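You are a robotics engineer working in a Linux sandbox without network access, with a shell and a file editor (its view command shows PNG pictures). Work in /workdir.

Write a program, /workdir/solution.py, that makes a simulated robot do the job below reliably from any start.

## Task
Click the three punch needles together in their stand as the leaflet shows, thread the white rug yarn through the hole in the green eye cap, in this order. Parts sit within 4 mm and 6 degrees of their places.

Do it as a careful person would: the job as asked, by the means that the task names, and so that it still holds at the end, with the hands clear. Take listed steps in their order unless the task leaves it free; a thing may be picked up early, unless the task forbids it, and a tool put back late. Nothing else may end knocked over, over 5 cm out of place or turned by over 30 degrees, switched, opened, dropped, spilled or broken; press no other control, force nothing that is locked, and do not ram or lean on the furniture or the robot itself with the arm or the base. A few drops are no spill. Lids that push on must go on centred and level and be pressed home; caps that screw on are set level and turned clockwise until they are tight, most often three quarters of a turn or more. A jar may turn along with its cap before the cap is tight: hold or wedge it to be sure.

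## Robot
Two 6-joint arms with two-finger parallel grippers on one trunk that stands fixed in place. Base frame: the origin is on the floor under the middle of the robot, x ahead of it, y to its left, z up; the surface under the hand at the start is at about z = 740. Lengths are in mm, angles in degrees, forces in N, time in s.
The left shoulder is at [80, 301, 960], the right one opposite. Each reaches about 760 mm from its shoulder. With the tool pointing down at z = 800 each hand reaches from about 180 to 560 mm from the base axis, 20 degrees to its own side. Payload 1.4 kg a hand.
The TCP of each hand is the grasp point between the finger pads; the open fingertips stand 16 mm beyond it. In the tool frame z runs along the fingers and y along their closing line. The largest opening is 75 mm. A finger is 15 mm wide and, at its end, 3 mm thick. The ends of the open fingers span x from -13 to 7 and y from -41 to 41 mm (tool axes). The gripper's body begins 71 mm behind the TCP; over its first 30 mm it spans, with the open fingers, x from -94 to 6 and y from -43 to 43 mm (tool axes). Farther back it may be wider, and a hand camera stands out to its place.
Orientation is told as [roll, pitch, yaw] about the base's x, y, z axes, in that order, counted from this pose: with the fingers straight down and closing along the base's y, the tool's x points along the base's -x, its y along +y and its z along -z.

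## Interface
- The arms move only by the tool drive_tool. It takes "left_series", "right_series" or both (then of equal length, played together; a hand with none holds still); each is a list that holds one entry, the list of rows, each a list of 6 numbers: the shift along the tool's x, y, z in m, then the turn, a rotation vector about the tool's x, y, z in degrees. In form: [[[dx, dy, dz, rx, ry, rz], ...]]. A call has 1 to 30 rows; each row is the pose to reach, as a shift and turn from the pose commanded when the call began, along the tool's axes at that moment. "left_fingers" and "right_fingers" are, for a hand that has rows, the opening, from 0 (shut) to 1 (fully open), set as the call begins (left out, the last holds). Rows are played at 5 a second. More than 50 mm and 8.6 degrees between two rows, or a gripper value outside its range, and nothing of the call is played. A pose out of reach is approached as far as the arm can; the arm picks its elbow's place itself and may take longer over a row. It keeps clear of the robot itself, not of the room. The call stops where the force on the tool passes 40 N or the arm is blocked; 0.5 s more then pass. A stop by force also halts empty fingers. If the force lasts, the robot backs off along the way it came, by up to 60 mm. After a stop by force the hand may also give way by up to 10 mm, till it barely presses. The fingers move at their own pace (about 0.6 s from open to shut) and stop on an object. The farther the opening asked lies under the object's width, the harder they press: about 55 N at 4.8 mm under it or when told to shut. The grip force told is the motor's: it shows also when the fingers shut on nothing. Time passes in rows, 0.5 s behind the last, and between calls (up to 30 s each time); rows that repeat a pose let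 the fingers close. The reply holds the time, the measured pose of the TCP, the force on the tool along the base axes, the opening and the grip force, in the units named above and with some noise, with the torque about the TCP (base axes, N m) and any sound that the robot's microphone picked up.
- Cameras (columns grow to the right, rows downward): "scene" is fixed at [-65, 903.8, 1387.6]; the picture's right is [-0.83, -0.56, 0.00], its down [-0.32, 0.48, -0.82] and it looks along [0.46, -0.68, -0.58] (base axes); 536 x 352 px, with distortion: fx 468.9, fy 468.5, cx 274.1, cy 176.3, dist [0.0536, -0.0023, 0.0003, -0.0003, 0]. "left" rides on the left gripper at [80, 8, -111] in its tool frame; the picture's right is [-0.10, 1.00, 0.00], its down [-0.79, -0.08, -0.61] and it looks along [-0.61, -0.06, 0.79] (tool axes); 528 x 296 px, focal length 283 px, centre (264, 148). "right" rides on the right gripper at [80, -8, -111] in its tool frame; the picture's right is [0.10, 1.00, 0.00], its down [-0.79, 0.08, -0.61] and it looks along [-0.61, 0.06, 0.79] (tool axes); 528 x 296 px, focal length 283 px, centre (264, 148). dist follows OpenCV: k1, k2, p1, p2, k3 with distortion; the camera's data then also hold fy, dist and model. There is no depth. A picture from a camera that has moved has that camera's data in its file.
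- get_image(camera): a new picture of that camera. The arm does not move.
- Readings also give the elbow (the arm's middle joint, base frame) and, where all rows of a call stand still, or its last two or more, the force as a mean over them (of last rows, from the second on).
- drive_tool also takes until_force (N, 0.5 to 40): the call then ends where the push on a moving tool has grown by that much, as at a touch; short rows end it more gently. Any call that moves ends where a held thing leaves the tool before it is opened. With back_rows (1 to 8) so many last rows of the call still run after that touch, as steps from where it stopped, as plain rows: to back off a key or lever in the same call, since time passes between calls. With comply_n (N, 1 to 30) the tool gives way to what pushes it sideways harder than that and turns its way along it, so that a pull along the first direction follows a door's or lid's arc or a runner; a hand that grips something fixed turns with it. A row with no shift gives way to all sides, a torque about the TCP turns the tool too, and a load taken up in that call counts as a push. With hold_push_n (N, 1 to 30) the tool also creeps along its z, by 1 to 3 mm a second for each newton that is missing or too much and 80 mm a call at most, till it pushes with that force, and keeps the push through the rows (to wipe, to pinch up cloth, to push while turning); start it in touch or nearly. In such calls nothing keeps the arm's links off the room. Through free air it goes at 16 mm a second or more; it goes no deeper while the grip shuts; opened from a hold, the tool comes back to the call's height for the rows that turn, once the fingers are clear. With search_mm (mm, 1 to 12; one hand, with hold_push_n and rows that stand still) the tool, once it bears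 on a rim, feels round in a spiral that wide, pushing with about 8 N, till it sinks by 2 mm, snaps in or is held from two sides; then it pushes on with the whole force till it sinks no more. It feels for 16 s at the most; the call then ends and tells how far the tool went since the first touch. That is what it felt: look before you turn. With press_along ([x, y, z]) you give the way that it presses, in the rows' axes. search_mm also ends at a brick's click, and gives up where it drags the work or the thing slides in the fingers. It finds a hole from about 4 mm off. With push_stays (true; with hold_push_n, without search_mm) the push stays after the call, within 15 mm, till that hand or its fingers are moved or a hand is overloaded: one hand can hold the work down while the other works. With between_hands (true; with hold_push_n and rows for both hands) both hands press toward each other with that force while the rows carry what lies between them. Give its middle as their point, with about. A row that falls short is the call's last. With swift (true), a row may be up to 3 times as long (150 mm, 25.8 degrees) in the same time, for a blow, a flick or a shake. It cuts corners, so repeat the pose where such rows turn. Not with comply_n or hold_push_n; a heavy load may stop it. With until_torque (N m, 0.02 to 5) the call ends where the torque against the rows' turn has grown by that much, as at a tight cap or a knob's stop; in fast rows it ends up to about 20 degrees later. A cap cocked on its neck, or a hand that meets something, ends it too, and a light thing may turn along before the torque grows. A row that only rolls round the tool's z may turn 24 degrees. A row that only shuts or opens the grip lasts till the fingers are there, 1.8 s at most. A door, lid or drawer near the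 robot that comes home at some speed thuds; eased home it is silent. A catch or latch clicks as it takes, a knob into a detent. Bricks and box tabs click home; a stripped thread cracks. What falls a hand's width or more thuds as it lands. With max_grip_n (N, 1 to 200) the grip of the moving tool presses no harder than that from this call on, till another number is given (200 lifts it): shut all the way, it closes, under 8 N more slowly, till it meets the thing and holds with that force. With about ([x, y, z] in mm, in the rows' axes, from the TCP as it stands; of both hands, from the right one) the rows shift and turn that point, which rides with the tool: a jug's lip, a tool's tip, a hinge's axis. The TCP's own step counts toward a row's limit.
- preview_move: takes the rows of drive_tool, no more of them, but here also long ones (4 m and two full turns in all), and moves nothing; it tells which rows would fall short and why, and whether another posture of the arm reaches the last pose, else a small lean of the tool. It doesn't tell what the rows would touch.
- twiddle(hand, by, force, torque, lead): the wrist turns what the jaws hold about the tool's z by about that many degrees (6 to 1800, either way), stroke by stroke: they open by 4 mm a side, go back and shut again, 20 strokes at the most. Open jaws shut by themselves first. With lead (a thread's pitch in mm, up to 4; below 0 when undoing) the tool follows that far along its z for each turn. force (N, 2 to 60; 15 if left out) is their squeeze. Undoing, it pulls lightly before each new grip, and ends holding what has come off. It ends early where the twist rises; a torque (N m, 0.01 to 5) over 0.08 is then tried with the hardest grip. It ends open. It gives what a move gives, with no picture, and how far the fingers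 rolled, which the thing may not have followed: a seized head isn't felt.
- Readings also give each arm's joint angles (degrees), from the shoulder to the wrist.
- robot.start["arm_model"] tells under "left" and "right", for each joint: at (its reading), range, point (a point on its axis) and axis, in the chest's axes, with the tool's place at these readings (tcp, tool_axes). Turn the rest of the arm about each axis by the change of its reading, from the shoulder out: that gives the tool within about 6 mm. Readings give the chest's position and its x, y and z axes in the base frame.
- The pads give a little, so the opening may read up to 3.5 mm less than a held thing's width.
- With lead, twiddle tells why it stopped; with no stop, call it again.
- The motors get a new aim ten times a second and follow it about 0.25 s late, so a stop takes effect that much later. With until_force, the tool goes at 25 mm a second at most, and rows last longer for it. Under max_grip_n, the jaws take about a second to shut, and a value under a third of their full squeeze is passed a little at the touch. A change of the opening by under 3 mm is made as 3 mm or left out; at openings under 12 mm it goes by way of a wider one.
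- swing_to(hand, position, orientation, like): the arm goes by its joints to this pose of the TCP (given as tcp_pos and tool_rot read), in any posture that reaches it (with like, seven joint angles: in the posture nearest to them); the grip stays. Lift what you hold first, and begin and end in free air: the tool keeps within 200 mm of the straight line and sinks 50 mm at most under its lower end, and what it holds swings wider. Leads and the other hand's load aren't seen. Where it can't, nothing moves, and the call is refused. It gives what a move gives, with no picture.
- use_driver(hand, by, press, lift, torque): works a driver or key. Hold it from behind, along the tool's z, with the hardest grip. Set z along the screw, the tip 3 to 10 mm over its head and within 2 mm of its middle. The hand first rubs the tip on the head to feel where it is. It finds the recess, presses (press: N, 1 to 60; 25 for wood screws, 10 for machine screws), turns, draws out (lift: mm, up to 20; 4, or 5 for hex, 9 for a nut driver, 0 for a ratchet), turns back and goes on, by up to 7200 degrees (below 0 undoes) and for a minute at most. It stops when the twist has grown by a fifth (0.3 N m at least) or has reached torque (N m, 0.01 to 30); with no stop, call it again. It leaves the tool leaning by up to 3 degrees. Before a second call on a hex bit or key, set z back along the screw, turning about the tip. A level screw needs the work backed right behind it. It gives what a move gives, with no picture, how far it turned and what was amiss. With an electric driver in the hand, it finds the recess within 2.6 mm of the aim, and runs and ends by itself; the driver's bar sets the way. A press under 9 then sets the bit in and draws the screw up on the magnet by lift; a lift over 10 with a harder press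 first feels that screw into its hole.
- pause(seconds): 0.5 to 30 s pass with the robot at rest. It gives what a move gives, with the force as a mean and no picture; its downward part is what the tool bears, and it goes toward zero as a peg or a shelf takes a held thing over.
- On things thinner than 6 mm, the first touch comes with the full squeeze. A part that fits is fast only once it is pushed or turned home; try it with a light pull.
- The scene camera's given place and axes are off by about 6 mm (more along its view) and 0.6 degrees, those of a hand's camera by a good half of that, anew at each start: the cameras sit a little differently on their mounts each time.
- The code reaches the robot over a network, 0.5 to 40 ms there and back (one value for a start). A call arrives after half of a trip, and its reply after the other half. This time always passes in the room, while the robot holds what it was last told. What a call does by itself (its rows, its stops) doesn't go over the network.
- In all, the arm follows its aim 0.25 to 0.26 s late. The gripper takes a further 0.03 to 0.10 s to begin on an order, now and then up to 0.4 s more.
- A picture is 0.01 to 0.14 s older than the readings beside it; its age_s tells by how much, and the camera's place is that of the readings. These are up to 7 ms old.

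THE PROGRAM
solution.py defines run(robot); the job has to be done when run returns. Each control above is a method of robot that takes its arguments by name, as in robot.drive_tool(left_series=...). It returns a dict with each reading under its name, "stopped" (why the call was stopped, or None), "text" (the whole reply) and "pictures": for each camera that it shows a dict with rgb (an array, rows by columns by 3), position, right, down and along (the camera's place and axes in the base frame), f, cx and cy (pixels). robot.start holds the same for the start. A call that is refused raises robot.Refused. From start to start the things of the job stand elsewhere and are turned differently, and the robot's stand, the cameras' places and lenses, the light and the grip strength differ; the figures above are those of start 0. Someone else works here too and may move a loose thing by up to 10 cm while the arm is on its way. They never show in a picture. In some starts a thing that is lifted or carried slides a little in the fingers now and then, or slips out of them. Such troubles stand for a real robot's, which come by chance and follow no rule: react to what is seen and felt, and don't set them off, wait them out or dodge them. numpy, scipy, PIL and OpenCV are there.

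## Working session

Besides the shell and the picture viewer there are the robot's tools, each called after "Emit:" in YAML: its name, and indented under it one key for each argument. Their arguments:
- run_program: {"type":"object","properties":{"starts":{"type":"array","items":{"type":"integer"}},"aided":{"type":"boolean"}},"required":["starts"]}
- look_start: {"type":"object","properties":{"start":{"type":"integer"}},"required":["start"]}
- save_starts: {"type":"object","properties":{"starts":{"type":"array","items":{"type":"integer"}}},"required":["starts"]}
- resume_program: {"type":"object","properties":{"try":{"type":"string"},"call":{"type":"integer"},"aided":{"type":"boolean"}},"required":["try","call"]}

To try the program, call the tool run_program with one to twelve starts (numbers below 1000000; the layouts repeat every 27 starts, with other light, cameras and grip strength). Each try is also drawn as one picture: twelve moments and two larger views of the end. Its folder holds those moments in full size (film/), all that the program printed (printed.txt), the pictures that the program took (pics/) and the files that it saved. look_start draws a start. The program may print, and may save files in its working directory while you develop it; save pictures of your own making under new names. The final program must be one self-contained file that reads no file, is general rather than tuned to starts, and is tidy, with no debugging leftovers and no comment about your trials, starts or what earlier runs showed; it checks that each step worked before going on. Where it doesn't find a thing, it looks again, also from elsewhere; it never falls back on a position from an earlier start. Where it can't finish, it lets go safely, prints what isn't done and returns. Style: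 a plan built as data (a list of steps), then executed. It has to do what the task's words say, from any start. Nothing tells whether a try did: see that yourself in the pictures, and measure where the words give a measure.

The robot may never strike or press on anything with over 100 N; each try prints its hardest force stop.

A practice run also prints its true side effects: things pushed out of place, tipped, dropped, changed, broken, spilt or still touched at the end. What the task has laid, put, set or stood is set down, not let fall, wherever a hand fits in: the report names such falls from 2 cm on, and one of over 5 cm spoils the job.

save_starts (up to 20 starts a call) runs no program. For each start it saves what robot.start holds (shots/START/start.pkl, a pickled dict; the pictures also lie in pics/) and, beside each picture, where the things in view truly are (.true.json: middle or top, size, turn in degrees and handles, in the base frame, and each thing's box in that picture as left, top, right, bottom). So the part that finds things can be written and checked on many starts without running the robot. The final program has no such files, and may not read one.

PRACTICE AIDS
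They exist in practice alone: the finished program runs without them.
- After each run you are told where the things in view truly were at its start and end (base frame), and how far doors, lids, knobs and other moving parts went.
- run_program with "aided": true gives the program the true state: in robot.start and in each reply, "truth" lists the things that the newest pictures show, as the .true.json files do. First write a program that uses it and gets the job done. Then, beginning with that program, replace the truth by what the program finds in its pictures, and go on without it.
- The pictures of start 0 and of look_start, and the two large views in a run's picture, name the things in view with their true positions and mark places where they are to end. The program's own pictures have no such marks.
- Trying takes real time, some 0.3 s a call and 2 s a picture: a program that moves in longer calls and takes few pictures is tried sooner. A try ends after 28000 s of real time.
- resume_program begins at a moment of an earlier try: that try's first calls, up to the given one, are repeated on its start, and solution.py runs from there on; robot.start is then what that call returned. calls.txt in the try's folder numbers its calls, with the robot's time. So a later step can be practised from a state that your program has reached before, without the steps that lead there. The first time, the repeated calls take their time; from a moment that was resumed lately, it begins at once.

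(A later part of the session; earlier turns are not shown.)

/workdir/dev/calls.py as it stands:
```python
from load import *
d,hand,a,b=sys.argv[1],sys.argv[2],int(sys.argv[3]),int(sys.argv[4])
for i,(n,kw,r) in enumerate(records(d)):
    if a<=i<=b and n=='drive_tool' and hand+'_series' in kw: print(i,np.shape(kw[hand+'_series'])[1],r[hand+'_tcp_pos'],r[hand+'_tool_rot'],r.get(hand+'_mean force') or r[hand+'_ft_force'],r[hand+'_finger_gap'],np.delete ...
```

Emit:
run_program:
  starts: [68,78,92,96,98,102,104,107,82,89,97,100]
  aided: true

```text
start 68: the program ran to its end; ended at 2056 s after 1118 calls; force stops 0; side effects: none; picture: runs/040_start68/film.png
truly, at the start (base frame, mm): needle stand middle [517.0, 128.0, 763.0], turned 1.0 degrees; red needle point middle [686.0, 212.0, 748.0], turned -144.0 degrees; blue needle point middle [450.0, 301.0, 748.0], turned 145.0 degrees; green needle point middle [721.0, 421.0, 748.0], turned 136.0 degrees; red needle handle middle [397.0, 50.0, 753.0], turned 65.0 degrees; red eye cap middle [605.0, 26.0, 753.0], turned -16.0 degrees; blue needle handle middle [424.0, -255.0, 753.0], turned 21.0 degrees; blue eye cap middle [424.0, 234.0, 753.0], turned -21.0 degrees; green needle handle middle [412.0, -198.0, 753.0], turned -145.0 degrees; green eye cap middle [504.0, 549.0, 753.0], turned 44.0 degrees; white rug yarn middle [667.0, -137.0, 756.0]; handle rest middle [495.0, -133.0, 750.0], turned -98.0 degrees; point block middle [581.0, 355.0, 760.0], turned -90.0 degrees
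truly, at the end (base frame, mm): needle stand middle [517.0, 128.0, 763.0], turned 1.0 degrees; red needle point middle [442.0, 134.0, 784.0], turned 136.0 degrees; blue needle point middle [518.0, 136.0, 782.0], turned 56.0 degrees; red needle handle middle [442.0, 134.0, 845.0], turned -163.0 degrees; red eye cap middle [442.0, 134.0, 896.0], turned 1.0 degrees; blue needle handle middle [518.0, 136.0, 845.0], turned -152.0 degrees; blue eye cap middle [518.0, 136.0, 896.0], turned 0.0 degrees; green needle handle middle [591.0, 136.0, 846.0], turned -162.0 degrees; green eye cap middle [592.0, 136.0, 898.0], turned 4.0 degrees; white rug yarn middle [670.0, 3.0, 801.0]
END calls 1118 cpu 301 fails 12 left 3 ['click the green handle home']

start 78: the program ran to its end; ended at 1447 s after 864 calls; force stops 0; side effects: none; picture: runs/040_start78/film.png
truly, at the start (base frame, mm): needle stand middle [437.0, 133.0, 763.0], turned -87.0 degrees; red needle point middle [368.0, 210.0, 748.0], turned -20.0 degrees; blue needle point middle [429.0, 367.0, 776.0], turned 11.0 degrees; green needle point middle [568.0, 253.0, 748.0], turned 151.0 degrees; red needle handle middle [590.0, 115.0, 753.0], turned -170.0 degrees; red eye cap middle [622.0, 343.0, 753.0], turned 58.0 degrees; blue needle handle middle [390.0, -251.0, 753.0], turned -86.0 degrees; blue eye cap middle [313.0, 398.0, 753.0], turned 31.0 degrees; green needle handle middle [324.0, -10.0, 753.0], turned -84.0 degrees; green eye cap middle [604.0, 177.0, 753.0], turned -73.0 degrees; white rug yarn middle [528.0, -188.0, 742.0]; handle rest middle [431.0, -100.0, 750.0], turned -90.0 degrees; point block middle [429.0, 366.0, 760.0], turned -100.0 degrees; rug wool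 skein middle [613.0, -219.0, 775.0], turned -113.0 degrees; needle leaflet middle [760.0, 145.0, 873.0], turned -91.0 degrees
truly, at the end (base frame, mm): needle stand middle [437.0, 133.0, 763.0], turned -87.0 degrees; red needle handle middle [441.0, 209.0, 845.0], turned 62.0 degrees; red eye cap middle [441.0, 209.0, 896.0], turned 92.0 degrees; blue needle handle middle [445.0, 134.0, 845.0], turned -103.0 degrees; blue eye cap middle [445.0, 134.0, 896.0], turned 94.0 degrees; green needle handle middle [449.0, 59.0, 845.0], turned -176.0 degrees; green eye cap middle [449.0, 59.0, 896.0], turned -88.0 degrees; white rug yarn middle [501.0, -36.0, 783.0]; point block middle [429.0, 366.0, 760.0], turned -100.0 degrees
END calls 864 cpu 175 fails 0 left 0 []

start 92: the program ran to its end; ended at 1547 s after 946 calls; force stops 0; side effects: none; picture: runs/040_start92/film.png
truly, at the start (base frame, mm): needle stand middle [446.0, 130.0, 763.0], turned -90.0 degrees; red needle point middle [622.0, 71.0, 748.0], turned 173.0 degrees; blue needle point middle [537.0, 379.0, 748.0], turned -3.0 degrees; green needle point middle [312.0, 505.0, 748.0], turned -90.0 degrees; red needle handle middle [407.0, -172.0, 759.0], turned -104.0 degrees; red eye cap middle [470.0, 482.0, 753.0], turned -72.0 degrees; blue needle handle middle [305.0, 37.0, 753.0], turned -131.0 degrees; blue eye cap middle [538.0, 261.0, 753.0], turned -29.0 degrees; green needle handle middle [341.0, 208.0, 753.0], turned 31.0 degrees; green eye cap middle [356.0, 400.0, 753.0], turned 96.0 degrees; white rug yarn middle [516.0, -210.0, 742.0]; handle rest middle [433.0, -98.0, 750.0], turned -79.0 degrees; point block middle [481.0, 355.0, 760.0], turned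 -90.0 degrees; rug wool skein middle [610.0, -241.0, 775.0], turned -91.0 degrees
truly, at the end (base frame, mm): needle stand middle [446.0, 130.0, 763.0], turned -90.0 degrees; red needle point middle [454.0, 205.0, 784.0], turned -135.0 degrees; blue needle point middle [454.0, 129.0, 782.0], turned 36.0 degrees; green needle point middle [455.0, 55.0, 781.0], turned 115.0 degrees; red needle handle middle [454.0, 205.0, 845.0], turned -149.0 degrees; red eye cap middle [454.0, 205.0, 896.0], turned -90.0 degrees; blue needle handle middle [454.0, 129.0, 845.0], turned 138.0 degrees; blue eye cap middle [454.0, 129.0, 896.0], turned -92.0 degrees; green needle handle middle [455.0, 55.0, 845.0], turned -120.0 degrees; green eye cap middle [455.0, 55.0, 896.0], turned 90.0 degrees; white rug yarn middle [497.0, -49.0, 783.0]; point block middle [481.0, 356.0, 760.0], turned -90.0 degrees
END calls 946 cpu 205 fails 2 left 0 []

start 96: the program ran to its end; ended at 2276 s after 1275 calls; force stops 0; side effects: none; picture: runs/040_start96/film.png
truly, at the start (base frame, mm): needle stand middle [546.0, 180.0, 763.0], turned -90.0 degrees; red needle point middle [628.0, 142.0, 748.0], turned -71.0 degrees; blue needle point middle [429.0, 278.0, 748.0], turned 29.0 degrees; green needle point middle [489.0, 380.0, 748.0], turned 50.0 degrees; red needle handle middle [406.0, 74.0, 753.0], turned -179.0 degrees; red eye cap middle [516.0, 464.0, 753.0], turned -171.0 degrees; blue needle handle middle [665.0, 316.0, 753.0], turned 37.0 degrees; blue eye cap middle [442.0, 315.0, 753.0], turned 172.0 degrees; green needle handle middle [633.0, 77.0, 753.0], turned -150.0 degrees; green eye cap middle [426.0, 130.0, 753.0], turned 170.0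 degrees; white rug yarn middle [692.0, -179.0, 742.0]; handle rest middle [531.0, -50.0, 750.0], turned -90.0 degrees; point block middle [581.0, 405.0, 760.0], turned -90.0 degrees
truly, at the end (base frame, mm): needle stand middle [546.0, 180.0, 763.0], turned -90.0 degrees; red needle point middle [554.0, 255.0, 784.0], turned -24.0 degrees; red needle handle middle [554.0, 255.0, 845.0], turned 93.0 degrees; red eye cap middle [554.0, 255.0, 896.0], turned 91.0 degrees; blue needle handle middle [555.0, 180.0, 845.0], turned 177.0 degrees; blue eye cap middle [555.0, 180.0, 896.0], turned 90.0 degrees; green needle handle middle [554.0, 105.0, 845.0], turned -175.0 degrees; green eye cap middle [554.0, 105.0, 896.0], turned 90.0 degrees; white rug yarn middle [603.0, -4.0, 782.0]
END calls 1275 cpu 297 fails 1 left 0 []

start 98: the program ran to its end; ended at 1443 s after 864 calls; force stops 0; side effects: none; picture: runs/040_start98/film.png
truly, at the start (base frame, mm): needle stand middle [496.0, 130.0, 763.0], turned -90.0 degrees; red needle point middle [369.0, 186.0, 748.0], turned 17.0 degrees; blue needle point middle [382.0, 289.0, 748.0], turned -19.0 degrees; green needle point middle [457.0, 485.0, 748.0], turned 36.0 degrees; red needle handle middle [607.0, 122.0, 753.0], turned -102.0 degrees; red eye cap middle [616.0, 251.0, 753.0], turned -177.0 degrees; blue needle handle middle [391.0, -137.0, 753.0], turned -116.0 degrees; blue eye cap middle [574.0, 213.0, 753.0], turned 98.0 degrees; green needle handle middle [604.0, -10.0, 753.0], turned 14.0 degrees; green eye cap middle [430.0, 421.0, 753.0], turned -131.0 degrees; white rug yarn middle [573.0, -184.0, 742.0]; handle rest middle [481.0, -100.0, 750.0], turned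 -90.0 degrees; point block middle [531.0, 355.0, 760.0], turned -90.0 degrees; rug wool skein middle [659.0, -185.0, 775.0], turned -104.0 degrees
truly, at the end (base frame, mm): needle stand middle [496.0, 130.0, 763.0], turned -90.0 degrees; red needle handle middle [504.0, 205.0, 845.0], turned 125.0 degrees; red eye cap middle [504.0, 205.0, 896.0], turned -89.0 degrees; blue needle handle middle [505.0, 130.0, 845.0], turned -158.0 degrees; blue eye cap middle [505.0, 130.0, 896.0], turned 90.0 degrees; green needle handle middle [504.0, 55.0, 845.0], turned 139.0 degrees; green eye cap middle [504.0, 55.0, 896.0], turned 89.0 degrees; white rug yarn middle [548.0, -35.0, 782.0]; point block middle [531.0, 355.0, 760.0], turned -90.0 degrees
END calls 864 cpu 193 fails 0 left 0 []

start 102: the program ran to its end; ended at 1611 s after 937 calls; force stops 0; side effects: none; picture: runs/040_start102/film.png
truly, at the start (base frame, mm): needle stand middle [506.0, 77.0, 763.0], turned -87.0 degrees; red needle point middle [566.0, 406.0, 748.0], turned 2.0 degrees; blue needle point middle [474.0, 267.0, 748.0], turned -11.0 degrees; green needle point middle [451.0, 224.0, 748.0], turned -87.0 degrees; red needle handle middle [432.0, 0.0, 753.0], turned 146.0 degrees; red eye cap middle [371.0, 255.0, 753.0], turned -127.0 degrees; blue needle handle middle [370.0, -189.0, 759.0], turned -157.0 degrees; blue eye cap middle [335.0, -6.0, 753.0], turned -101.0 degrees; green needle handle middle [372.0, -272.0, 753.0], turned 140.0 degrees; green eye cap middle [607.0, -1.0, 753.0], turned 158.0 degrees; white rug yarn middle [568.0, -219.0, 742.0]; handle rest middle [414.0, -151.0, 750.0], turned -88.0 degrees; point block middle [531.0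, 305.0, 760.0], turned -90.0 degrees; rug wool skein middle [662.0, -187.0, 775.0], turned -53.0 degrees
truly, at the end (base frame, mm): needle stand middle [506.0, 77.0, 763.0], turned -87.0 degrees; blue needle point middle [514.0, 77.0, 782.0], turned 120.0 degrees; blue needle handle middle [514.0, 77.0, 845.0], turned 71.0 degrees; blue eye cap middle [514.0, 77.0, 896.0], turned -88.0 degrees; green needle handle middle [519.0, 2.0, 845.0], turned 160.0 degrees; green eye cap middle [519.0, 2.0, 896.0], turned -88.0 degrees; white rug yarn middle [532.0, -79.0, 782.0]
END calls 937 cpu 178 fails 1 left 0 []

start 104: the program ran to its end; ended at 1524 s after 907 calls; force stops 0; side effects: none; picture: runs/040_start104/film.png
truly, at the start (base frame, mm): needle stand middle [461.0, 169.0, 763.0], turned -179.0 degrees; red needle point middle [707.0, 236.0, 748.0], turned -49.0 degrees; blue needle point middle [433.0, 384.0, 748.0], turned -106.0 degrees; green needle point middle [559.0, 271.0, 748.0], turned -9.0 degrees; red needle handle middle [410.0, 26.0, 759.0], turned 161.0 degrees; red eye cap middle [517.0, 484.0, 753.0], turned -145.0 degrees; blue needle handle middle [639.0, 307.0, 753.0], turned 80.0 degrees; blue eye cap middle [649.0, 604.0, 753.0], turned 5.0 degrees; green needle handle middle [419.0, 306.0, 753.0], turned 177.0 degrees; green eye cap middle [637.0, 97.0, 753.0], turned -104.0 degrees; white rug yarn middle [622.0, -133.0, 743.0]; handle rest middle [462.0, 5.0, 750.0], turned -122.0 degrees; point block middle [581.0, 455.0, 760.0], turned -90.0 degrees; rug wool skein middle [648.0, -60.0, 777.0], turned -24.0 degrees
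truly, at the end (base frame, mm): needle stand middle [461.0, 169.0, 763.0], turned -179.0 degrees; red needle point middle [537.0, 162.0, 784.0], turned -59.0 degrees; blue needle point middle [461.0, 162.0, 782.0], turned 144.0 degrees; green needle point middle [386.0, 160.0, 781.0], turned 146.0 degrees; red needle handle middle [537.0, 162.0, 845.0], turned 117.0 degrees; red eye cap middle [537.0, 162.0, 896.0], turned -179.0 degrees; blue needle handle middle [461.0, 162.0, 845.0], turned -125.0 degrees; blue eye cap middle [461.0, 162.0, 896.0], turned 3.0 degrees; green needle handle middle [386.0, 160.0, 845.0], turned 49.0 degrees; green eye cap middle [386.0, 160.0, 896.0], turned -180.0 degrees; white rug yarn middle [518.0, 27.0, 788.0]
END calls 907 cpu 198 fails 0 left 0 []

start 107: the program ran to its end; ended at 1600 s after 917 calls; force stops 0; side effects: none; picture: runs/040_start107/film.png
truly, at the start (base frame, mm): needle stand middle [373.0, 335.0, 763.0], turned 83.0 degrees; red needle point middle [576.0, 456.0, 748.0], turned -105.0 degrees; blue needle point middle [329.0, 559.0, 748.0], turned 39.0 degrees; green needle point middle [289.0, 546.0, 748.0], turned 75.0 degrees; red needle handle middle [384.0, 17.0, 753.0], turned 28.0 degrees; red eye cap middle [478.0, 337.0, 753.0], turned 45.0 degrees; blue needle handle middle [299.0, 187.0, 753.0], turned 175.0 degrees; blue eye cap middle [388.0, 506.0, 753.0], turned 92.0 degrees; green needle handle middle [549.0, 170.0, 753.0], turned -78.0 degrees; green eye cap middle [503.0, 255.0, 753.0], turned -55.0 degrees; white rug yarn middle [649.0, 24.0, 742.0]; point block middle [498.0, 481.0, 760.0], turned -108.0 degrees; handle rest middle [495.0, 49.0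, 750.0], turned -94.0 degrees
truly, at the end (base frame, mm): needle stand middle [373.0, 335.0, 763.0], turned 83.0 degrees; green needle point middle [374.0, 410.0, 781.0], turned 63.0 degrees; red needle handle middle [356.0, 261.0, 845.0], turned -110.0 degrees; blue needle handle middle [366.0, 335.0, 845.0], turned 97.0 degrees; blue eye cap middle [366.0, 335.0, 896.0], turned -98.0 degrees; green needle handle middle [374.0, 410.0, 845.0], turned 99.0 degrees; green eye cap middle [374.0, 410.0, 896.0], turned 84.0 degrees; white rug yarn middle [520.0, 270.0, 785.0]; point block middle [498.0, 481.0, 760.0], turned -108.0 degrees
END calls 917 cpu 186 fails 1 left 0 []

start 82: the program ran to its end; ended at 2589 s after 1392 calls; force stops 0; side effects: none; picture: runs/040_start82/film.png
truly, at the start (base frame, mm): needle stand middle [450.0, 218.0, 763.0], turned -7.0 degrees; red needle point middle [506.0, 464.0, 748.0], turned 131.0 degrees; blue needle point middle [653.0, 502.0, 748.0], turned 6.0 degrees; green needle point middle [425.0, 331.0, 748.0], turned 66.0 degrees; red needle handle middle [442.0, -5.0, 753.0], turned -88.0 degrees; red eye cap middle [371.0, 445.0, 753.0], turned -154.0 degrees; blue needle handle middle [707.0, 165.0, 753.0], turned 87.0 degrees; blue eye cap middle [675.0, 244.0, 753.0], turned -30.0 degrees; green needle handle middle [431.0, 66.0, 753.0], turned -24.0 degrees; green eye cap middle [417.0, 433.0, 753.0], turned 177.0 degrees; white rug yarn middle [657.0, -64.0, 742.0]; handle rest middle [531.0, 0.0, 750.0], turned -90.0 degrees
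truly, at the end (base frame, mm): needle stand middle [450.0, 218.0, 763.0], turned -7.0 degrees; red needle point middle [377.0, 236.0, 784.0], turned 173.0 degrees; blue needle point middle [452.0, 226.0, 782.0], turned -95.0 degrees; green needle point middle [526.0, 216.0, 781.0], turned 99.0 degrees; red needle handle middle [377.0, 236.0, 845.0], turned 135.0 degrees; red eye cap middle [377.0, 236.0, 896.0], turned 172.0 degrees; blue needle handle middle [452.0, 226.0, 845.0], turned -149.0 degrees; blue eye cap middle [452.0, 226.0, 896.0], turned -9.0 degrees; green needle handle middle [526.0, 216.0, 845.0], turned -165.0 degrees; green eye cap middle [526.0, 216.0, 896.0], turned -106.0 degrees; white rug yarn middle [501.0, 85.0, 762.0]
   ~~^^^^^^^^^^^
  File "solution.py", line 3441, in execute
    step.action(cell, *step.arguments)
    ~~~~~~~~~~~^^^^^^^^^^^^^^^^^^^^^^^
  File "solution.py", line 3608, in call
    if cell.robot.n>CAP: raise RuntimeError('cap')
                         ^^^^^^^^^^^^^^^^^^^^^^^^^
RuntimeError: cap

END calls 1392 cpu 406 fails 7 left 8 ['take the end of the yarn']

start 89: the program ran to its end; ended at 2445 s after 1378 calls; force stops 0; side effects: none; picture: runs/040_start89/film.png
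truly, at the start (base frame, mm): needle stand middle [342.0, 175.0, 763.0], turned 76.0 degrees; red needle point middle [695.0, 449.0, 748.0], turned -86.0 degrees; blue needle point middle [565.0, 529.0, 748.0], turned 50.0 degrees; green needle point middle [459.0, 296.0, 748.0], turned -35.0 degrees; red needle handle middle [695.0, 63.0, 753.0], turned 80.0 degrees; red eye cap middle [353.0, 449.0, 753.0], turned -96.0 degrees; blue needle handle middle [585.0, 171.0, 753.0], turned 5.0 degrees; blue eye cap middle [486.0, 466.0, 753.0], turned 155.0 degrees; green needle handle middle [507.0, 90.0, 753.0], turned -55.0 degrees; green eye cap middle [411.0, 433.0, 753.0], turned -110.0 degrees; white rug yarn middle [612.0, -120.0, 742.0]; handle rest middle [481.0, -50.0, 750.0], turned -90.0 degrees; point block middle [588.0, 399.0, 760.0], turned -88.0 degrees
truly, at the end (base frame, mm): needle stand middle [342.0, 175.0, 763.0], turned 76.0 degrees; red needle point middle [323.0, 108.0, 794.0], turned 132.0 degrees; blue needle point middle [334.0, 177.0, 782.0], turned 6.0 degrees; green needle point middle [352.0, 250.0, 781.0], turned 7.0 degrees; red needle handle middle [245.0, -1.0, 753.0], turned -125.0 degrees; red eye cap middle [353.0, 449.0, 753.0], turned -96.0 degrees; blue needle handle middle [334.0, 177.0, 845.0], turned 130.0 degrees; blue eye cap middle [486.0, 466.0, 753.0], turned 155.0 degrees; green needle handle middle [352.0, 250.0, 845.0], turned -158.0 degrees; green eye cap middle [411.0, 433.0, 753.0], turned -110.0 degrees; white rug yarn middle [612.0, -120.0, 742.0]
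END calls 1378 cpu 211 fails 12 left 20 ['put the red point in its place']

start 97: the program ran to its end; ended at 1578 s after 940 calls; force stops 0; side effects: none; picture: runs/040_start97/film.png
truly, at the start (base frame, mm): needle stand middle [494.0, 86.0, 763.0], turned -84.0 degrees; red needle point middle [350.0, 238.0, 748.0], turned 110.0 degrees; blue needle point middle [452.0, 345.0, 748.0], turned -146.0 degrees; green needle point middle [448.0, 241.0, 748.0], turned 134.0 degrees; red needle handle middle [452.0, -236.0, 759.0], turned 177.0 degrees; red eye cap middle [655.0, 38.0, 753.0], turned 109.0 degrees; blue needle handle middle [451.0, -122.0, 759.0], turned 156.0 degrees; blue eye cap middle [417.0, 415.0, 753.0], turned 31.0 degrees; green needle handle middle [368.0, 153.0, 753.0], turned 127.0 degrees; green eye cap middle [712.0, 451.0, 753.0], turned -7.0 degrees; white rug yarn middle [579.0, -307.0, 755.0]; handle rest middle [501.0, -158.0, 750.0], turned -96.0 degrees; point block middle [531.0, 305.0, 760.0], turned -90.0 degrees
truly, at the end (base frame, mm): needle stand middle [494.0, 86.0, 763.0], turned -84.0 degrees; red needle point middle [495.0, 162.0, 784.0], turned -80.0 degrees; red needle handle middle [495.0, 162.0, 845.0], turned -146.0 degrees; red eye cap middle [495.0, 162.0, 896.0], turned 96.0 degrees; blue needle handle middle [502.0, 87.0, 845.0], turned -138.0 degrees; blue eye cap middle [502.0, 87.0, 896.0], turned -86.0 degrees; green needle handle middle [509.0, 12.0, 845.0], turned 148.0 degrees; green eye cap middle [509.0, 12.0, 896.0], turned -85.0 degrees; white rug yarn middle [594.0, -125.0, 789.0]; point block middle [531.0, 305.0, 760.0], turned -90.0 degrees
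END calls 940 cpu 207 fails 0 left 0 []

start 100: the program ran to its end; ended at 1334 s after 792 calls; force stops 0; side effects: none; picture: runs/040_start100/film.png
truly, at the start (base frame, mm): needle stand middle [446.0, 230.0, 763.0], turned -90.0 degrees; red needle point middle [309.0, 388.0, 748.0], turned -97.0 degrees; blue needle point middle [375.0, 431.0, 748.0], turned -12.0 degrees; green needle point middle [431.0, 619.0, 748.0], turned 68.0 degrees; red needle handle middle [330.0, 245.0, 753.0], turned 110.0 degrees; red eye cap middle [357.0, 342.0, 753.0], turned -70.0 degrees; blue needle handle middle [329.0, 136.0, 753.0], turned 150.0 degrees; blue eye cap middle [591.0, 492.0, 753.0], turned -167.0 degrees; green needle handle middle [537.0, 119.0, 753.0], turned 37.0 degrees; green eye cap middle [560.0, 312.0, 753.0], turned 67.0 degrees; white rug yarn middle [539.0, -85.0, 742.0]; handle rest middle [431.0, 0.0, 750.0], turned -90.0 degrees; point block middle [481.0, 455.0, 760.0], turned -90.0 degrees; rug wool skein middle [648.0, -67.0, 775.0], turned -128.0 degrees; needle leaflet middle [722.0, 265.0, 873.0], turned -89.0 degrees
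truly, at the end (base frame, mm): needle stand middle [446.0, 230.0, 763.0], turned -90.0 degrees; red needle handle middle [455.0, 305.0, 845.0], turned 73.0 degrees; red eye cap middle [455.0, 305.0, 896.0], turned -89.0 degrees; blue needle handle middle [454.0, 230.0, 845.0], turned -179.0 degrees; blue eye cap middle [454.0, 230.0, 896.0], turned 91.0 degrees; green needle handle middle [454.0, 154.0, 845.0], turned -145.0 degrees; green eye cap middle [454.0, 154.0, 896.0], turned 89.0 degrees; white rug yarn middle [514.0, 65.0, 782.0]; point block middle [481.0, 455.0, 760.0], turned -90.0 degrees
END calls 792 cpu 165 fails 1 left 0 []
```

```bash
cd /workdir; for d in runs/040_*; do grep -h "^PRINT" $d/log.txt | sed "s/^PRINT/${d#runs/040_}/" | cut -c1-150; done
```

```text
start100 Could not look the table over: the stand is not to be found
start102 Could not put the blue point in its place: the blue point is not where it should be
start107 Could not take the end of the yarn: something is in the way of the left hand
start68 Could not put the blue point in its place: the blue point does not sit in the fingers as it did
start68 Could not click the green handle home: no hand can get over the green handle
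start68 Could not click the green handle home: no hand can get over the green handle
start68 Could not click the green handle home: no hand can get over the green handle
start68 Could not click the green handle home: no hand can get over the green handle
start68 Could not click the green cap home: no hand can get over the green cap
start68 Could not click the green cap home: no hand can get over the green cap
start68 Could not click the green cap home: no hand can get over the green cap
start68 Could not click the green cap home: no hand can get over the green cap
start68 Could not push the yarn into the green eye: the yarn does not go into the eye
start68 Could not turn the eye of the green cap across the stand: no hand can get over the green cap
start68 Could not turn the eye of the green cap across the stand: no hand can get over the green cap
start82 Could not put the blue point in its place: something is in the way of the left hand
start82 Could not put the blue handle in its place: something is in the way of the left hand
start82 Could not push the yarn into the green eye: the yarn does not go into the eye
start82 Could not push the yarn into the green eye: the yarn does not go into the eye
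start82 Could not push the yarn into the green eye: the yarn does not go into the eye
start82 Could not push the yarn into the green eye: the yarn does not go into the eye
start82 Could not push the yarn into the green eye: the yarn does not go into the eye
start89 Could not put the red point in its place: the red point is not where it should be
start89 Could not put the red handle in its place: the red handle does not go on
start89 Could not put the red handle in its place: the red handle does not go on
start89 Could not put the red handle in its place: the red point is not where it should be
start89 Could not put the red handle in its place: the red handle does not go on
start89 Could not put the red handle in its place: the red point is not where it should be
start89 Could not put the red handle in its place: the red point is not where it should be
start89 Could not put the red point in its place: the red point is not where it should be
start89 Could not put the red point in its place: the red point is not to be found
start89 Could not put the red point in its place: the red point is not to be found
start89 Could not put the red point in its place: the red point is not to be found
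start89 Could not put the red point in its place: the red point is not to be found
start92 Could not put the red point in its place: something is in the way of the left hand
start92 Could not put the red point in its place: the red point does not go on
start96 Could not push the yarn into the green eye: the yarn does not go into the eye
```

```bash
cd /workdir && cat dev/yl.sh; grep -n "green handle" runs/040_start68/log.txt | head -5 | cut -c1-150; dev/yl.sh 040_start68 1 2000 170 | sed -n '1,140p'
```

```text
#!/bin/bash
# yarn log: run, from line, to line
sed -n "${2:-1},${3:-9999}p" /workdir/runs/$1/log.txt | grep -v "^ *fingers\|checkpoint\|look [0-9]\|^ *pinch \|>read_eye\|>eye_error\|>plan_press\|^ *->" | sed 's/in eye frame/E/; s/\.0\b//g' | cut -c1-${4:-170}
301:>set_in_place green handle [call 439]
302:  >get_at green handle [call 439]
303:    >locate green handle [call 439]
304:      >confirm_part green handle [call 439]
306:        look 121 r found 2 missed [] green handle: 57/74 moved 1.3 err [-5.5  1.1  0.3] tilt 93/93 yaw -145 z 753
>survey [call 0]
known 10 missing set() furniture ['leaflet', 'skein', 'point block', 'handle rest', 'beyond'] 0 yarn (array([ 583., -228.,  742.]), 474)
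>find_stand [call 60]
>set_in_place green point [call 60]
  >get_at green point [call 60]
    >locate green point [call 60]
      >confirm_part green point [call 60]
        >note_parts green point [call 67]
     shove left point block [ 0. 36.  0.] 1
     shove right point block [ 0. 36.  0.] 0
     shove left point block [-36.   0.   0.] 0.58
     shove right point block [-36.   0.   0.] 0
     shove left point block [36. -0. -0.] 1
     shove right point block [36. -0. -0.] 0
    >shove [call 67]
     block [-23.  -0.   0.] {'name': 'point block', 'centre': [558, 354, 760], 'size': [160, 48, 40], 'yaw': -91, 'tilt': 0, 'foot_top_z': [740, 780]}
    >locate green point [call 87]
      >confirm_part green point [call 87]
        >note_parts green point [call 95]
     shove left green point [-18. -31.   0.] 0.66
     shove right green point [-18. -31.   0.] 0
     shove left green point [-31.  18.   0.] 0.61
     shove right green point [-31.  18.   0.] 0
     shove left green point [-36.   0.   0.] 0.17
     shove right green point [-36.   0.   0.] 0
     shove left green point [-31. -18.   0.] 0.31
     shove right green point [-31. -18.   0.] 0
     shove left green point [ 18. -31.   0.] 0.86
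     shove right green point [ 18. -31.   0.] 0
    >shove [call 95]
    >locate green point [call 104]
      >confirm_part green point [call 104]
        >note_parts green point [call 110]
   direct left 137 255 0
  >pick green point left p137 r255 s0.02 w3 o16 d4 k15 [call 110]
    >close_on green point left p137 r255 s0.02 w3 o16 d4 k15 [call 110]
  >lay_down green point [call 128]
  >get_at green point [call 136]
    >locate green point [call 136]
      >confirm_part green point [call 136]
        >note_parts green point [call 141]
   direct left 60 270 1.2
  >pick green point left p60 r270 s1.20 w15.5 o34 d6.1 k0 [call 141]
    >close_on green point left p60 r270 s1.20 w15.5 o34 d6.1 k0 [call 141]
  >seat green point left p60 r270 s1.20 w15.5 o34 d6.1 k0 [call 152]
  >check_place green point [call 187]
>set_in_place blue point [call 190]
  >get_at blue point [call 190]
    >locate blue point [call 190]
      >confirm_part blue point [call 190]
        >note_parts blue point [call 194]
   direct left 90 270 0
  >pick blue point left p90 r270 s1.25 w15.5 o34 d6.1 k0 [call 194]
    >close_on blue point left p90 r270 s1.25 w15.5 o34 d6.1 k0 [call 194]
  >lay_down blue point [call 205]
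  >get_at blue point [call 212]
    >locate blue point [call 212]
      >confirm_part blue point [call 212]
        >note_parts blue point [call 217]
   direct left 60 270 1.2
  >pick blue point left p60 r270 s1.20 w15.5 o34 d6.1 k0 [call 217]
    >close_on blue point left p60 r270 s1.20 w15.5 o34 d6.1 k0 [call 217]
  >seat blue point left p60 r270 s1.20 w15.5 o34 d6.1 k0 [call 227]
    TROUBLE the blue point does not sit in the fingers as it did
  TROUBLE the blue point does not sit in the fingers as it did
PRINT Could not put the blue point in its place: the blue point does not sit in the fingers as it did
>recover [call 235]
  >put_aside blue point [call 238]
    >lay_down blue point [call 238]
>check_support blue point [call 247]
>set_in_place blue point [call 247]
  >get_at blue point [call 247]
    >locate blue point [call 247]
      >confirm_part blue point [call 247]
        >note_parts blue point [call 252]
   direct left 55 270 1.2
  >pick blue point left p55 r270 s1.20 w15.5 o34 d6.1 k0 [call 252]
    >close_on blue point left p55 r270 s1.20 w15.5 o34 d6.1 k0 [call 252]
  >seat blue point left p55 r270 s1.20 w15.5 o34 d6.1 k0 [call 265]
  >check_place blue point [call 325]
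>set_in_place red point [call 330]
  >get_at red point [call 330]
    >locate red point [call 330]
      >confirm_part red point [call 330]
        >note_parts red point [call 335]
     shove left point block [36. -1. -0.] 1
     shove right point block [36. -1. -0.] 0
    >shove [call 335]
     block [13. -3.  0.] {'name': 'point block', 'centre': [591, 354, 760], 'size': [160, 48, 40], 'yaw': -91, 'tilt': 0, 'foot_top_z': [740, 780]}
    >locate red point [call 354]
      >confirm_part red point [call 354]
        >note_parts red point [call 360]
   direct left 137 270 0
  >pick red point left p137 r270 s0.22 w3 o29 d6 k45 [call 360]
    >close_on red point left p137 r270 s0.22 w3 o29 d6 k45 [call 360]
  >lay_down red point [call 373]
  >get_at red point [call 381]
    >locate red point [call 381]
      >confirm_part red point [call 381]
        >note_parts red point [call 386]
   direct left 55 270 1.2
  >pick red point left p55 r270 s1.20 w15.5 o34 d6.1 k0 [call 386]
    >close_on red point left p55 r270 s1.20 w15.5 o34 d6.1 k0 [call 386]
  >seat red point left p55 r270 s1.20 w15.5 o34 d6.1 k0 [call 397]
  >check_place red point [call 434]
>make_handy blue handle [call 439]
>make_handy red handle [call 439]
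>make_handy green cap [call 439]
>make_handy blue cap [call 439]
>make_handy red cap [call 439]
>set_in_place green handle [call 439]
  >get_at green handle [call 439]
    >locate green handle [call 439]
      >confirm_part green handle [call 439]
        >note_parts green handle [call 444]
   direct right 80 270 0.34
  >pick green handle right p80 r270 s0.34 w19.6 o27 d9 k0 [call 444]
    >close_on green handle right p80 r270 s0.34 w19.6 o27 d9 k0 [call 444]
  >seat green handle right p80 r270 s0.34 w19.6 o27 d9 k0 [call 456]
  >check_place green handle [call 488]
>click green handle [call 491]
    TROUBLE no hand can get over the green handle
  TROUBLE no hand can get over the green handle
PRINT Could not click the green handle home: no hand can get over the green handle
>recover [call 491]
>click green handle [call 494]
    TROUBLE no hand can get over the green handle
  TROUBLE no hand can get over the green handle
PRINT Could not click the green handle home: no hand can get over the green handle
>recover [call 494]
>set_in_place blue handle [call 494]
  >get_at blue handle [call 494]
    >locate blue handle [call 494]
      >confirm_part blue handle [call 494]
        >note_parts blue handle [call 498]
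   direct right 70 270 1.2
  >pick blue handle right p70 r270 s1.20 w19.6 o44 d9 k0 [call 498]
    >close_on blue handle right p70 r270 s1.20 w19.6 o44 d9 k0 [call 498]
  >seat blue handle right p70 r270 s1.20 w19.6 o44 d9 k0 [call 510]
  >check_place blue handle [call 532]
```

```bash
cd /workdir && grep -n "red point" runs/040_start89/log.txt | grep -n ">\|TROUBLE" | head -30 | cut -c1-140; L=$(grep -n ">seat red point" runs/040_start89/log.txt | head -1 | cut -d: -f1); sed -n "$((L-14)),$((L+60))p" runs/040_start89/log.txt | cut -c1-200
```

```text
1:135:>set_in_place red point [call 194]
2:136:  >get_at red point [call 194]
3:137:    >locate red point [call 194]
4:138:      >confirm_part red point [call 194]
7:143:        >note_parts red point [call 199]
8:145:  >pick red point left p-45 r90 s0.93 w15.5 o34 d6.1 k0.0 [call 199]
9:146:    >close_on red point left p-45 r90 s0.93 w15.5 o34 d6.1 k0.0 [call 199]
13:152:  >seat red point left p-45 r90 s0.93 w15.5 o34 d6.1 k0.0 [call 211]
30:172:  >check_place red point [call 255]
35:181:    TROUBLE the red point is not where it should be
36:182:  TROUBLE the red point is not where it should be
38:185:>check_support red point [call 266]
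39:187:>set_in_place red point [call 266]
42:192:  >check_place red point [call 270]
49:393:  >check_place red point [call 592]
52:454:  >check_place red point [call 724]
57:463:    TROUBLE the red point is not where it should be
58:464:  TROUBLE the red point is not where it should be
60:467:>check_support red point [call 734]
61:469:>set_in_place red point [call 734]
65:476:  >check_place red point [call 740]
67:480:  >check_place red point [call 742]
69:539:  >check_place red point [call 868]
74:548:    TROUBLE the red point is not where it should be
75:549:  TROUBLE the red point is not where it should be
77:552:>check_support red point [call 879]
78:554:>set_in_place red point [call 879]
83:563:  >check_place red point [call 887]
85:567:  >check_place red point [call 889]
90:576:    TROUBLE the red point is not where it should be
      >confirm_part red point [call 194]
        fingers l 75.0 -> 74.4 f [-4.3 -2.8  0.1]
        look 62 l found 1 missed [] red point: 61/64 moved 0.0 err [ 0.6 -0.3  0.2] tilt 90/90 yaw -86 z 748
        fingers l 75.0 -> 74.4 f [-5.  -1.3  0.4]
        look 63 l found 2 missed [] red point: 54/62 moved 0.1 err [ 0.5 -0.3  0.1] tilt 90/90 yaw -86 z 748
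        >note_parts red point [call 199]
   direct left -45 90.0 0.93
  >pick red point left p-45 r90 s0.93 w15.5 o34 d6.1 k0.0 [call 199]
    >close_on red point left p-45 r90 s0.93 w15.5 o34 d6.1 k0.0 [call 199]
      fingers l 34 -> 34.5 f [-4. -1. -0.]
      look 64 l found 1 missed [] red point: 43/43 moved 0.2 err [ 0.  -0.1  0.1] tilt 90/90 yaw -86 z 748
      look 65 l found 0 missed [] red point: - moved 0.0 err [ 0.  -0.1  0.1] tilt 90/90 yaw -86 z 748
      fingers l 0 -> 14.4 f [-4.1 -1.6  0.9]
    look 66 l found 1 missed [] red point: 14/21 moved 0.9 err [ 1.1 -0.3  1.3] tilt 89/89 yaw -87 z 789
  >seat red point left p-45 r90 s0.93 w15.5 o34 d6.1 k0.0 [call 211]
    look 67 l found 4 missed [] red point: 28/30 moved 1.2 err [ 0.2 -0.2 -0.7] tilt 0/0 yaw 79 z 836
    fingers r 75.0 -> 74.9 f [-4.2 -2.  -0.9]
    look 68 r found 5 missed [] red point: 15/22 moved 0.4 err [-0.5  0.5  0.3] tilt 2/0 yaw 78 z 824
    look 69 l found 4 missed [] red point: 20/26 moved 0.8 err [-0.3 -0.2  0.4] tilt 2/0 yaw 78 z 824
    look 70 r found 5 missed [] red point: 17/18 moved 0.3 err [-0.6  0.4 -0.5] tilt 0/2 yaw 78 z 815
    look 71 l found 4 missed [] red point: 23/23 moved 1.2 err [ 0.1 -0.6 -0.3] tilt 0/2 yaw 78 z 815
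    look 72 r found 5 missed [] red point: 20/24 moved 0.4 err [-0.2  0.6 -0.9] tilt 0/2 yaw 78 z 815
    look 73 l found 4 missed [] red point: 21/24 moved 0.8 err [ 0.1 -0.1 -0.7] tilt 0/2 yaw 78 z 815
    look 74 l found 4 missed [] red point: 21/24 moved 0.9 err [-0.5 -0.1 -0.4] tilt 1/2 yaw 79 z 828
    fingers r 75.0 -> 74.9 f [-5.3 -1.  -0.1]
    look 75 r found 5 missed [] red point: 17/19 moved 0.4 err [-1.1  0.6 -0.4] tilt 1/2 yaw 79 z 823
    look 76 l found 4 missed [] red point: 21/24 moved 0.7 err [-0.5  0.2 -0.5] tilt 1/2 yaw 79 z 823
    look 77 r found 5 missed [] red point: 18/33 moved 12.6 err [ 8.6  9.4 -8. ] tilt 24/2 yaw 79 z 823
    look 78 l found 3 missed ['red point'] red point: - moved 0.0 err [ 8.5  9.4 -8. ] tilt 24/2 yaw 79 z 823
    look 79 r found 4 missed ['red point'] red point: - moved 0.0 err [  5.1   7.9 -12.4] tilt 0/23 yaw 81 z 827
    look 80 l found 1 missed ['red point'] red point: - moved 1.3 err [  5.7   6.8 -12.2] tilt 0/23 yaw 81 z 827
    look 81 r found 4 missed ['red point'] red point: - moved 0.0 err [  5.7   6.7 -12. ] tilt 0/23 yaw 82 z 827
    look 82 l found 2 missed ['red point'] red point: - moved 0.5 err [  6.1   6.5 -12. ] tilt 0/23 yaw 82 z 827
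    fingers l 34 -> 34.5 f [-1.2 -0.6  2.8]
  >check_place red point [call 255]
    fingers l 75.0 -> 74.4 f [-0.6  2.3  0.2]
    look 83 l found 1 missed ['red point'] red point: - moved 0.0 err [ 4.3  4.1 -7.6] tilt 0/79 yaw 115 z 792
    fingers l 75.0 -> 74.4 f [-0.1 -1.4 -0.7]
    look 84 l found 2 missed ['red point'] red point: - moved 0.0 err [ 4.3  4.1 -7.6] tilt 0/79 yaw 115 z 792
    fingers l 75.0 -> 74.4 f [-2.4  1.6  0.6]
    look 85 l found 1 missed ['red point'] red point: - moved 0.0 err [ 4.3  4.1 -7.6] tilt 0/79 yaw 115 z 792
    fingers l 75.0 -> 74.4 f [ 0.9 -3.2 -0.7]
    look 86 l found 2 missed ['red point'] red point: - moved 0.0 err [ 4.3  4.1 -7.6] tilt 0/79 yaw 115 z 792
    TROUBLE the red point is not where it should be
  TROUBLE the red point is not where it should be
PRINT Could not put the red point in its place: the red point is not where it should be
>recover [call 264]
>check_support red point [call 266]
checkpoint 0266 call 266
>set_in_place red point [call 266]
  fingers l 75.0 -> 74.4 f [0.5 0.5 1.8]
  look 87 l found 2 missed ['red point'] red point: - moved 0.0 err [ 4.3  4.1 -7.6] tilt 0/79 yaw 115 z 792
  fingers l 75.0 -> 74.4 f [-3.   0.7  0.8]
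  look 88 l found 3 missed [] red point: 21/38 moved 8.3 err [ 1.5 -4.  -7.5] tilt 3/79 yaw 115 z 792
  >check_place red point [call 270]
    fingers l 75.0 -> 74.4 f [ 1.3  0.2 -0.7]
    look 89 l found 5 missed [] red point: 21/38 moved 10.6 err [ -0.4  -3.2 -17.8] tilt 3/79 yaw 115 z 792
checkpoint 0272 call 272
>make_handy green handle [call 272]
checkpoint 0272 call 272
>make_handy red handle [call 272]
checkpoint 0272 call 272
>make_handy blue cap [call 272]
checkpoint 0272 call 272
>make_handy green cap [call 272]
checkpoint 0272 call 272
>make_handy red cap [call 272]
checkpoint 0272 call 272
>set_in_place blue handle [call 272]
  >get_at blue handle [call 272]
    >locate blue handle [call 272]
      >confirm_part blue handle [call 272]
        fingers l 75.0 -> 74.4 f [-3.6  0.   1.3]
        look 90 l found 2 missed [] blue handle: 65/74 moved 0.1 err [-0.   0.1  0.2] tilt 92/93 yaw 5 z 753
        fingers l 75.0 -> 74.4 f [-4.  -0.7  0.6]
```

```bash
cd /workdir && L=$(grep -n ">take_yarn" runs/040_start82/log.txt | head -1 | cut -d: -f1); dev/yl.sh 040_start82 $L 5000 190 | head -120
```

```text
>take_yarn [call 824]
   feed left 0.26 ('in', 33)
   feed right 0.35 ('in', 88)
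  >find_yarn [call 824]
   yarn end [ 575. -198.  742.] dir -94 len 729
  >pinch_yarn right out38 side1 [  4. -16.   9.] s0.39 [call 827]
     held 220 52mm [[11.3, -0, 12.3], [35.6, 4.6, 5.2], [60.2, 6.6, -1.9]] E [[115.3, -362.3, -115.7], [102.7, -412.1, -116.6]] capyaw 173 tip [  55. -406. -155.]
     held 222 60mm [[11.3, -0, 12.3], [32.6, 14.7, 6.1], [61.1, 16.4, -2.2]] E [[129.1, -368.7, -103.9], [106.8, -418.3, -105.9]] capyaw 173 tip [  55. -406. -155.]
  >lay_yarn [call 848]
     feed left 0.25 ('in', 36)
     feed right 0.32 ('in', 80)
  >find_yarn [call 853]
   yarn end [ 563. -194.  742.] dir -109 len 510
  >pinch_yarn right out38 side1 [ -3. -17.   9.] s0.39 [call 864]
     held 230 52mm [[11.3, -0, 12.3], [34.5, 2.7, 5.3], [59.1, 4.5, -2.1]] E [[112.9, -359.8, -117.1], [104.3, -409.2, -117.9]] capyaw 173 tip [  58. -405. -154.]
     held 232 56mm [[11.3, -0, 12.3], [33.6, 13.2, 5.6], [60.1, 14.4, -2.4]] E [[127.4, -365.4, -104.7], [108.6, -414.9, -107]] capyaw 173 tip [  58. -405. -154.]
  >lay_yarn [call 886]
     feed left 0.27 ('in', 50)
     feed right 0.34 ('in', 89)
  >find_yarn [call 891]
   yarn end [ 567. -192.  742.] dir -104 len 501
  >pinch_yarn right out38 side1 [ 25. -21.   4.] s0.34 [call 902]
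     held 240 28mm [[11.1, -0, 11.8], [23.7, -1.3, 6.9], [36.3, 2.3, 2]] E [[110.5, -357.2, -114.1], [93.6, -378.4, -114.1]] capyaw 173 tip [  68. -365. -108.]
     held 242 14mm [[11.1, -0, 11.8], [8.2, 6.2, 13], [2.7, 6.9, 15.1]] E [[120.8, -370.3, -102.8], [120.1, -359, -103.2]] capyaw 173 tip [  76. -379.  -97.]
  >lay_yarn [call 925]
     feed left 0.27 ('in', 70)
     feed right 0.38 ('in', 82)
  >find_yarn [call 930]
   yarn end [440. -25. 742.] dir 45 len 45
  >pinch_yarn left out35 side1 [ 0. -0.  0.] s0.50 [call 946]
     held 251 32mm [[6.8, -0, 14], [18.4, 10.5, 14], [30.5, 20.8, 14]] E [[-54.9, -271, -113.8], [-23.4, -273, -114.1]] capyaw 173 tip [-100. -268. -106.]
     held 253 32mm [[6.8, -0, 14], [18.5, 10.4, 14], [30.5, 20.6, 14]] E [[-66.4, -256.9, -104.1], [-35, -258.7, -104.5]] capyaw 173 tip [-110. -253.  -96.]
>feed_yarn [call 972]
   feed left 0 None
  >lay_yarn [call 972]
     feed left 0.27 ('in', 54)
     feed right 0.35 ('in', 88)
  TROUBLE the yarn does not go into the eye
PRINT Could not push the yarn into the green eye: the yarn does not go into the eye
>recover [call 977]
>take_yarn [call 979]
   feed left 0.25 ('in', 67)
   feed right 0.37 ('in', 79)
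  >find_yarn [call 979]
   yarn end [522. -90. 742.] dir -165 len 171
  >pinch_yarn right out38 side1 [ -8. -23.   6.] s0.29 [call 986]
     held 259 58mm [[11, -0, 11.7], [38.5, -0.7, 0], [61.9, 10.6, -9.9]] E [[80.6, -283.3, -116.7], [28.4, -304.4, -117]] capyaw 173 tip [-145. -166. -150.]
     held 261 60mm [[11, -0, 11.7], [38.5, 1.7, 0], [62.1, 15.8, -10]] E [[82.8, -298, -108.6], [27.7, -314.8, -109]] capyaw 173 tip [-152. -175. -149.]
  >lay_yarn [call 1009]
     feed left 0.27 ('in', 43)
     feed right 0.35 ('in', 89)
  >find_yarn [call 1014]
   yarn end [355.  40. 742.] dir -170 len 654
  >pinch_yarn right out33 side1 [-0.  0. -0.] s0.50 [call 1023]
     held 268 34mm [[6.8, -0, 14], [24, -4.9, 14], [39.6, -8.4, 14]] E [[-105, -177.3, -113], [-138.2, -170.8, -112.6]] capyaw 173 tip [-200. -251. -155.]
     held 270 34mm [[6.8, -0, 14], [24.1, -4.6, 14], [39.8, -6.1, 14]] E [[-112.8, -190.2, -103.6], [-145.3, -181.6, -103.3]] capyaw 173 tip [-200. -251. -155.]
>feed_yarn [call 1043]
   feed right 0.3 ('in', 81)
   held 275 32mm [[6.8, -0.8, 15.1], [20.5, -7.7, 12], [32.6, -17.2, 15.1]] E [[51, -7.1, 11.6], [24.3, -1.6, -2.2]] capyaw 173 tip [ -34. -141. -150.]
   feed right 0.23 ('out', 86)
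   held 280 38mm [[6.8, -0.1, 15], [26.4, 1.1, 12], [41.9, 8.1, 6.6]] E [[-49.7, 7.1, 9.3], [-29.7, -7.8, -18.2]] capyaw 173 tip [-66. -10. -75.]
   feed right 0.28 ('in', 90)
   held 285 32mm [[6.8, 1, 15], [22, -2.8, 13.2], [35.6, -9.4, 17.3]] E [[55.7, -1.9, -0.5], [29.8, 8.8, -13.2]] capyaw 173 tip [ -17.   -7. -108.]
   feed right 0.19 ('out', 60)
   held 290 36mm [[6.8, 0.3, 15.4], [24.1, 4.4, 14.9], [39.2, 13.5, 12]] E [[-49.9, 6, 7.5], [-27.9, -13, -12.3]] capyaw 173 tip [-96.  35. -97.]
   feed right 0.47 ('in', 100)
   held 295 34mm [[6.8, -0.2, 15], [23.8, -4.7, 12.2], [38.1, -9.1, 16.2]] E [[51.4, -8.5, 3.5], [31.2, 4, -18.8]] capyaw 173 tip [ -21.  -17. -107.]
   feed right 0.26 ('out', 60)
   held 300 38mm [[6.8, 0.3, 15.4], [26.1, 5, 15.1], [41, 14.8, 14.3]] E [[-52.1, 9.9, 5.5], [-31, -9.9, -17.8]] capyaw 173 tip [ -73.   39. -100.]
  >lay_yarn [call 1101]
     feed left 0.24 ('in', 70)
     feed right 0.35 ('in', 83)
  TROUBLE the yarn does not go into the eye
PRINT Could not push the yarn into the green eye: the yarn does not go into the eye
>recover [call 1107]
>take_yarn [call 1109]
   feed left 0.26 ('in', 70)
   feed right 0.32 ('in', 75)
  >find_yarn [call 1109]
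   yarn end [327. -43. 742.] dir -156 len 123
  >pinch_yarn right out38 side1 [ 0. -0. -0.] s1.00 [call 1112]
     held 304 36mm [[6.8, -0, 14], [24.7, -0, 14], [41.7, 4.6, 14]] E [[-118.7, -260.7, -112], [-142.8, -286.5, -111.6]] capyaw 173 tip [-105.  -78. -152.]
     held 306 36mm [[6.8, -0, 14], [24.7, -0.1, 14], [41.6, 5.1, 14]] E [[-107.6, -269.2, -103.2], [-132, -294.7, -102.8]] capyaw 173 tip [-105.  -88. -152.]
>feed_yarn [call 1137]
   feed right 0.29 ('in', 87)
   held 311 36mm [[6.8, 0, 15], [22.2, -7.3, 13.6], [36.3, -16.2, 17.8]] E [[53, -8.5, 4.3], [27.7, 0.6, -16.3]] capyaw 173 tip [ -50.  -49. -152.]
   feed right 0.21 ('out', 62)
   held 316 38mm [[6.7, -0, 14], [26.2, 1.8, 17.7], [42.2, 9.5, 18.1]] E [[-53.1, 2.7, 3.7], [-28.2, -9.8, -20.5]] capyaw 173 tip [-70.  28.  10.]
   feed right 0.21 ('in', 80)
   held 321 36mm [[6.7, -1, 14.2], [23.7, -6.2, 14.9], [37.8, -14.1, 21.5]] E [[54.6, -13, -0.5], [28.1, -1.6, -19.4]] capyaw 173 tip [ 15. -39. -92.]
   feed right 0.19 ('out', 73)
   held 326 34mm [[6.8, -0, 14], [24.4, 1.4, 16.4], [39.1, 6.7, 16.4]] E [[-53.6, 5.6, 11.5], [-31.2, -5.2, -10.3]] capyaw 173 tip [-66.  31.  18.]
   feed right 0.18 ('in', 81)
   held 331 36mm [[6.8, -0, 14], [23.4, -6.5, 14.8], [38.9, -12.5, 19.3]] E [[50.9, -8.4, 1.1], [23.6, -0.4, -19.2]] capyaw 173 tip [ -47.  -56. -144.]
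   feed right 0.22 ('out', 75)
   held 336 34mm [[6.8, 1, 14.3], [23.9, -2.9, 13.5], [38, -7.9, 11.9]] E [[-52.5, 5.6, 9], [-23.3, -7, 2.1]] capyaw 173 tip [-65.  19.  29.]
  >push_in [call 1195]
   held 340 44mm [[6.8, 1.3, 13.3], [15.9, 20, 14.9], [25.7, 38.6, 21.2]] E [[-4.7, 0.7, 3.5], [-7.9, -2.1, -38.9]] capyaw 173 tip [ -51.  -63. -155.]
   held 342 36mm [[6.8, 1, 14.3], [17.9, 7.9, 3.9], [26.9, 16.7, -7.4]] E [[-4.3, 1.6, 3.5], [-2.4, -27.2, -13.5]] capyaw 173 tip [ -51.  -63. -155.]
  >lay_yarn [call 1227]
     feed left 0.25 ('in', 71)
     feed right 0.33 ('in', 79)
  TROUBLE the yarn does not go into the eye
PRINT Could not push the yarn into the green eye: the yarn does not go into the eye
>recover [call 1232]
>take_yarn [call 1234]
   feed left 0.27 ('in', 70)
   feed right 0.35 ('in', 84)
  >find_yarn [call 1234]
   yarn end [357. -21. 742.] dir -113 len 117
  >pinch_yarn right out43 side1 [ 0. -1. -0.] s0.80 [call 1237]
     held 347 40mm [[7, -0, 14], [26.4, 4, 13.7], [45.3, 10.3, 13.5]] E [[-111.4, -214.2, -114.8], [-147.1, -231.6, -114.4]] capyaw -129 tip [-165. -202. -151.]
     held 349 40mm [[7, -0, 14], [25.8, -1.8, 13.7], [38.7, -15.6, 13.6]] E [[-104.3, -226.4, -106.9], [-117.9, -259, -106.4]] capyaw -129 tip [-39. -28. -99.]
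>feed_yarn [call 1263]
   feed right 0.25 ('in', 77)
   held 354 48mm [[7, 0.8, 12.8], [24, -8.7, 1.6], [18.1, -24.1, 8.7]] E [[55.4, -14, -0.9], [44, -20.1, -25.2]] capyaw -129 tip [ -14.   -7. -109.]
   held 356 40mm [[7, -0.4, 12], [22.6, -6.6, 3.7], [27, -21.1, -9]] E [[55.2, -15, -1.9], [29.5, -32.6, -19.2]] capyaw -129 tip [ -14.   -7. -109.]
   feed right 0 None
  >lay_yarn [call 1276]
     feed left 0.28 ('in', 44)
```

```bash
cd /workdir/dev && export OMP_NUM_THREADS=1 OPENBLAS_NUM_THREADS=1 && python3 calls.py 040_start89 left 222 240 2>&1 | cut -c1-200
```

```text
224 1 [309.9, 104.9, 838.6] [2.7, 46.4, -129.5] [0.0, 1.4, -0.9] 14.4 [ 64  39 109  53 132 -58] 
225 1 [310.2, 105.1, 833.7] [1.4, 46.5, -130.9] [0.0, 2.7, 1.8] 14.4 [ 64  40 109  52 132 -59] 
226 1 [310.9, 103.9, 835.2] [1.5, 46.3, -131.2] [1.2, -3.6, -2.8] 14.4 [ 64  39 109  52 132 -60] 
229 5 [312.1, 104.0, 827.2] [2.3, 46.3, -129.7] [-3.3, 1.2, 2.6] 14.4 [ 64  41 109  51 132 -59] 
230 5 [311.6, 104.3, 825.5] [1.7, 46.9, -130.5] [-3.9, 1.3, 7.6] 14.4 [ 64  41 109  51 133 -59] 
231 5 [313.5, 101.7, 848.6] [2.8, 45.8, -129.3] [0.2, -1.1, -1.2] 14.4 [ 64  38 108  55 132 -59] 
233 4 [312.3, 104.4, 842.8] [1.8, 46.1, -130.2] [-0.8, -1.0, 1.6] 14.4 [ 64  38 108  54 132 -59] 
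239 4 [308.8, 89.3, 861.2] [5.1, 22.1, -134.6] [1.6, -5.6, -1.0] 14.4 [ 59  20 117  44 113 -77] 
240 2 [310.5, 104.6, 847.5] [0.5, 21.3, -129.9] [-1.7, 3.6, 0.9] 14.4 [ 56  24 114  48 111 -73] 
```

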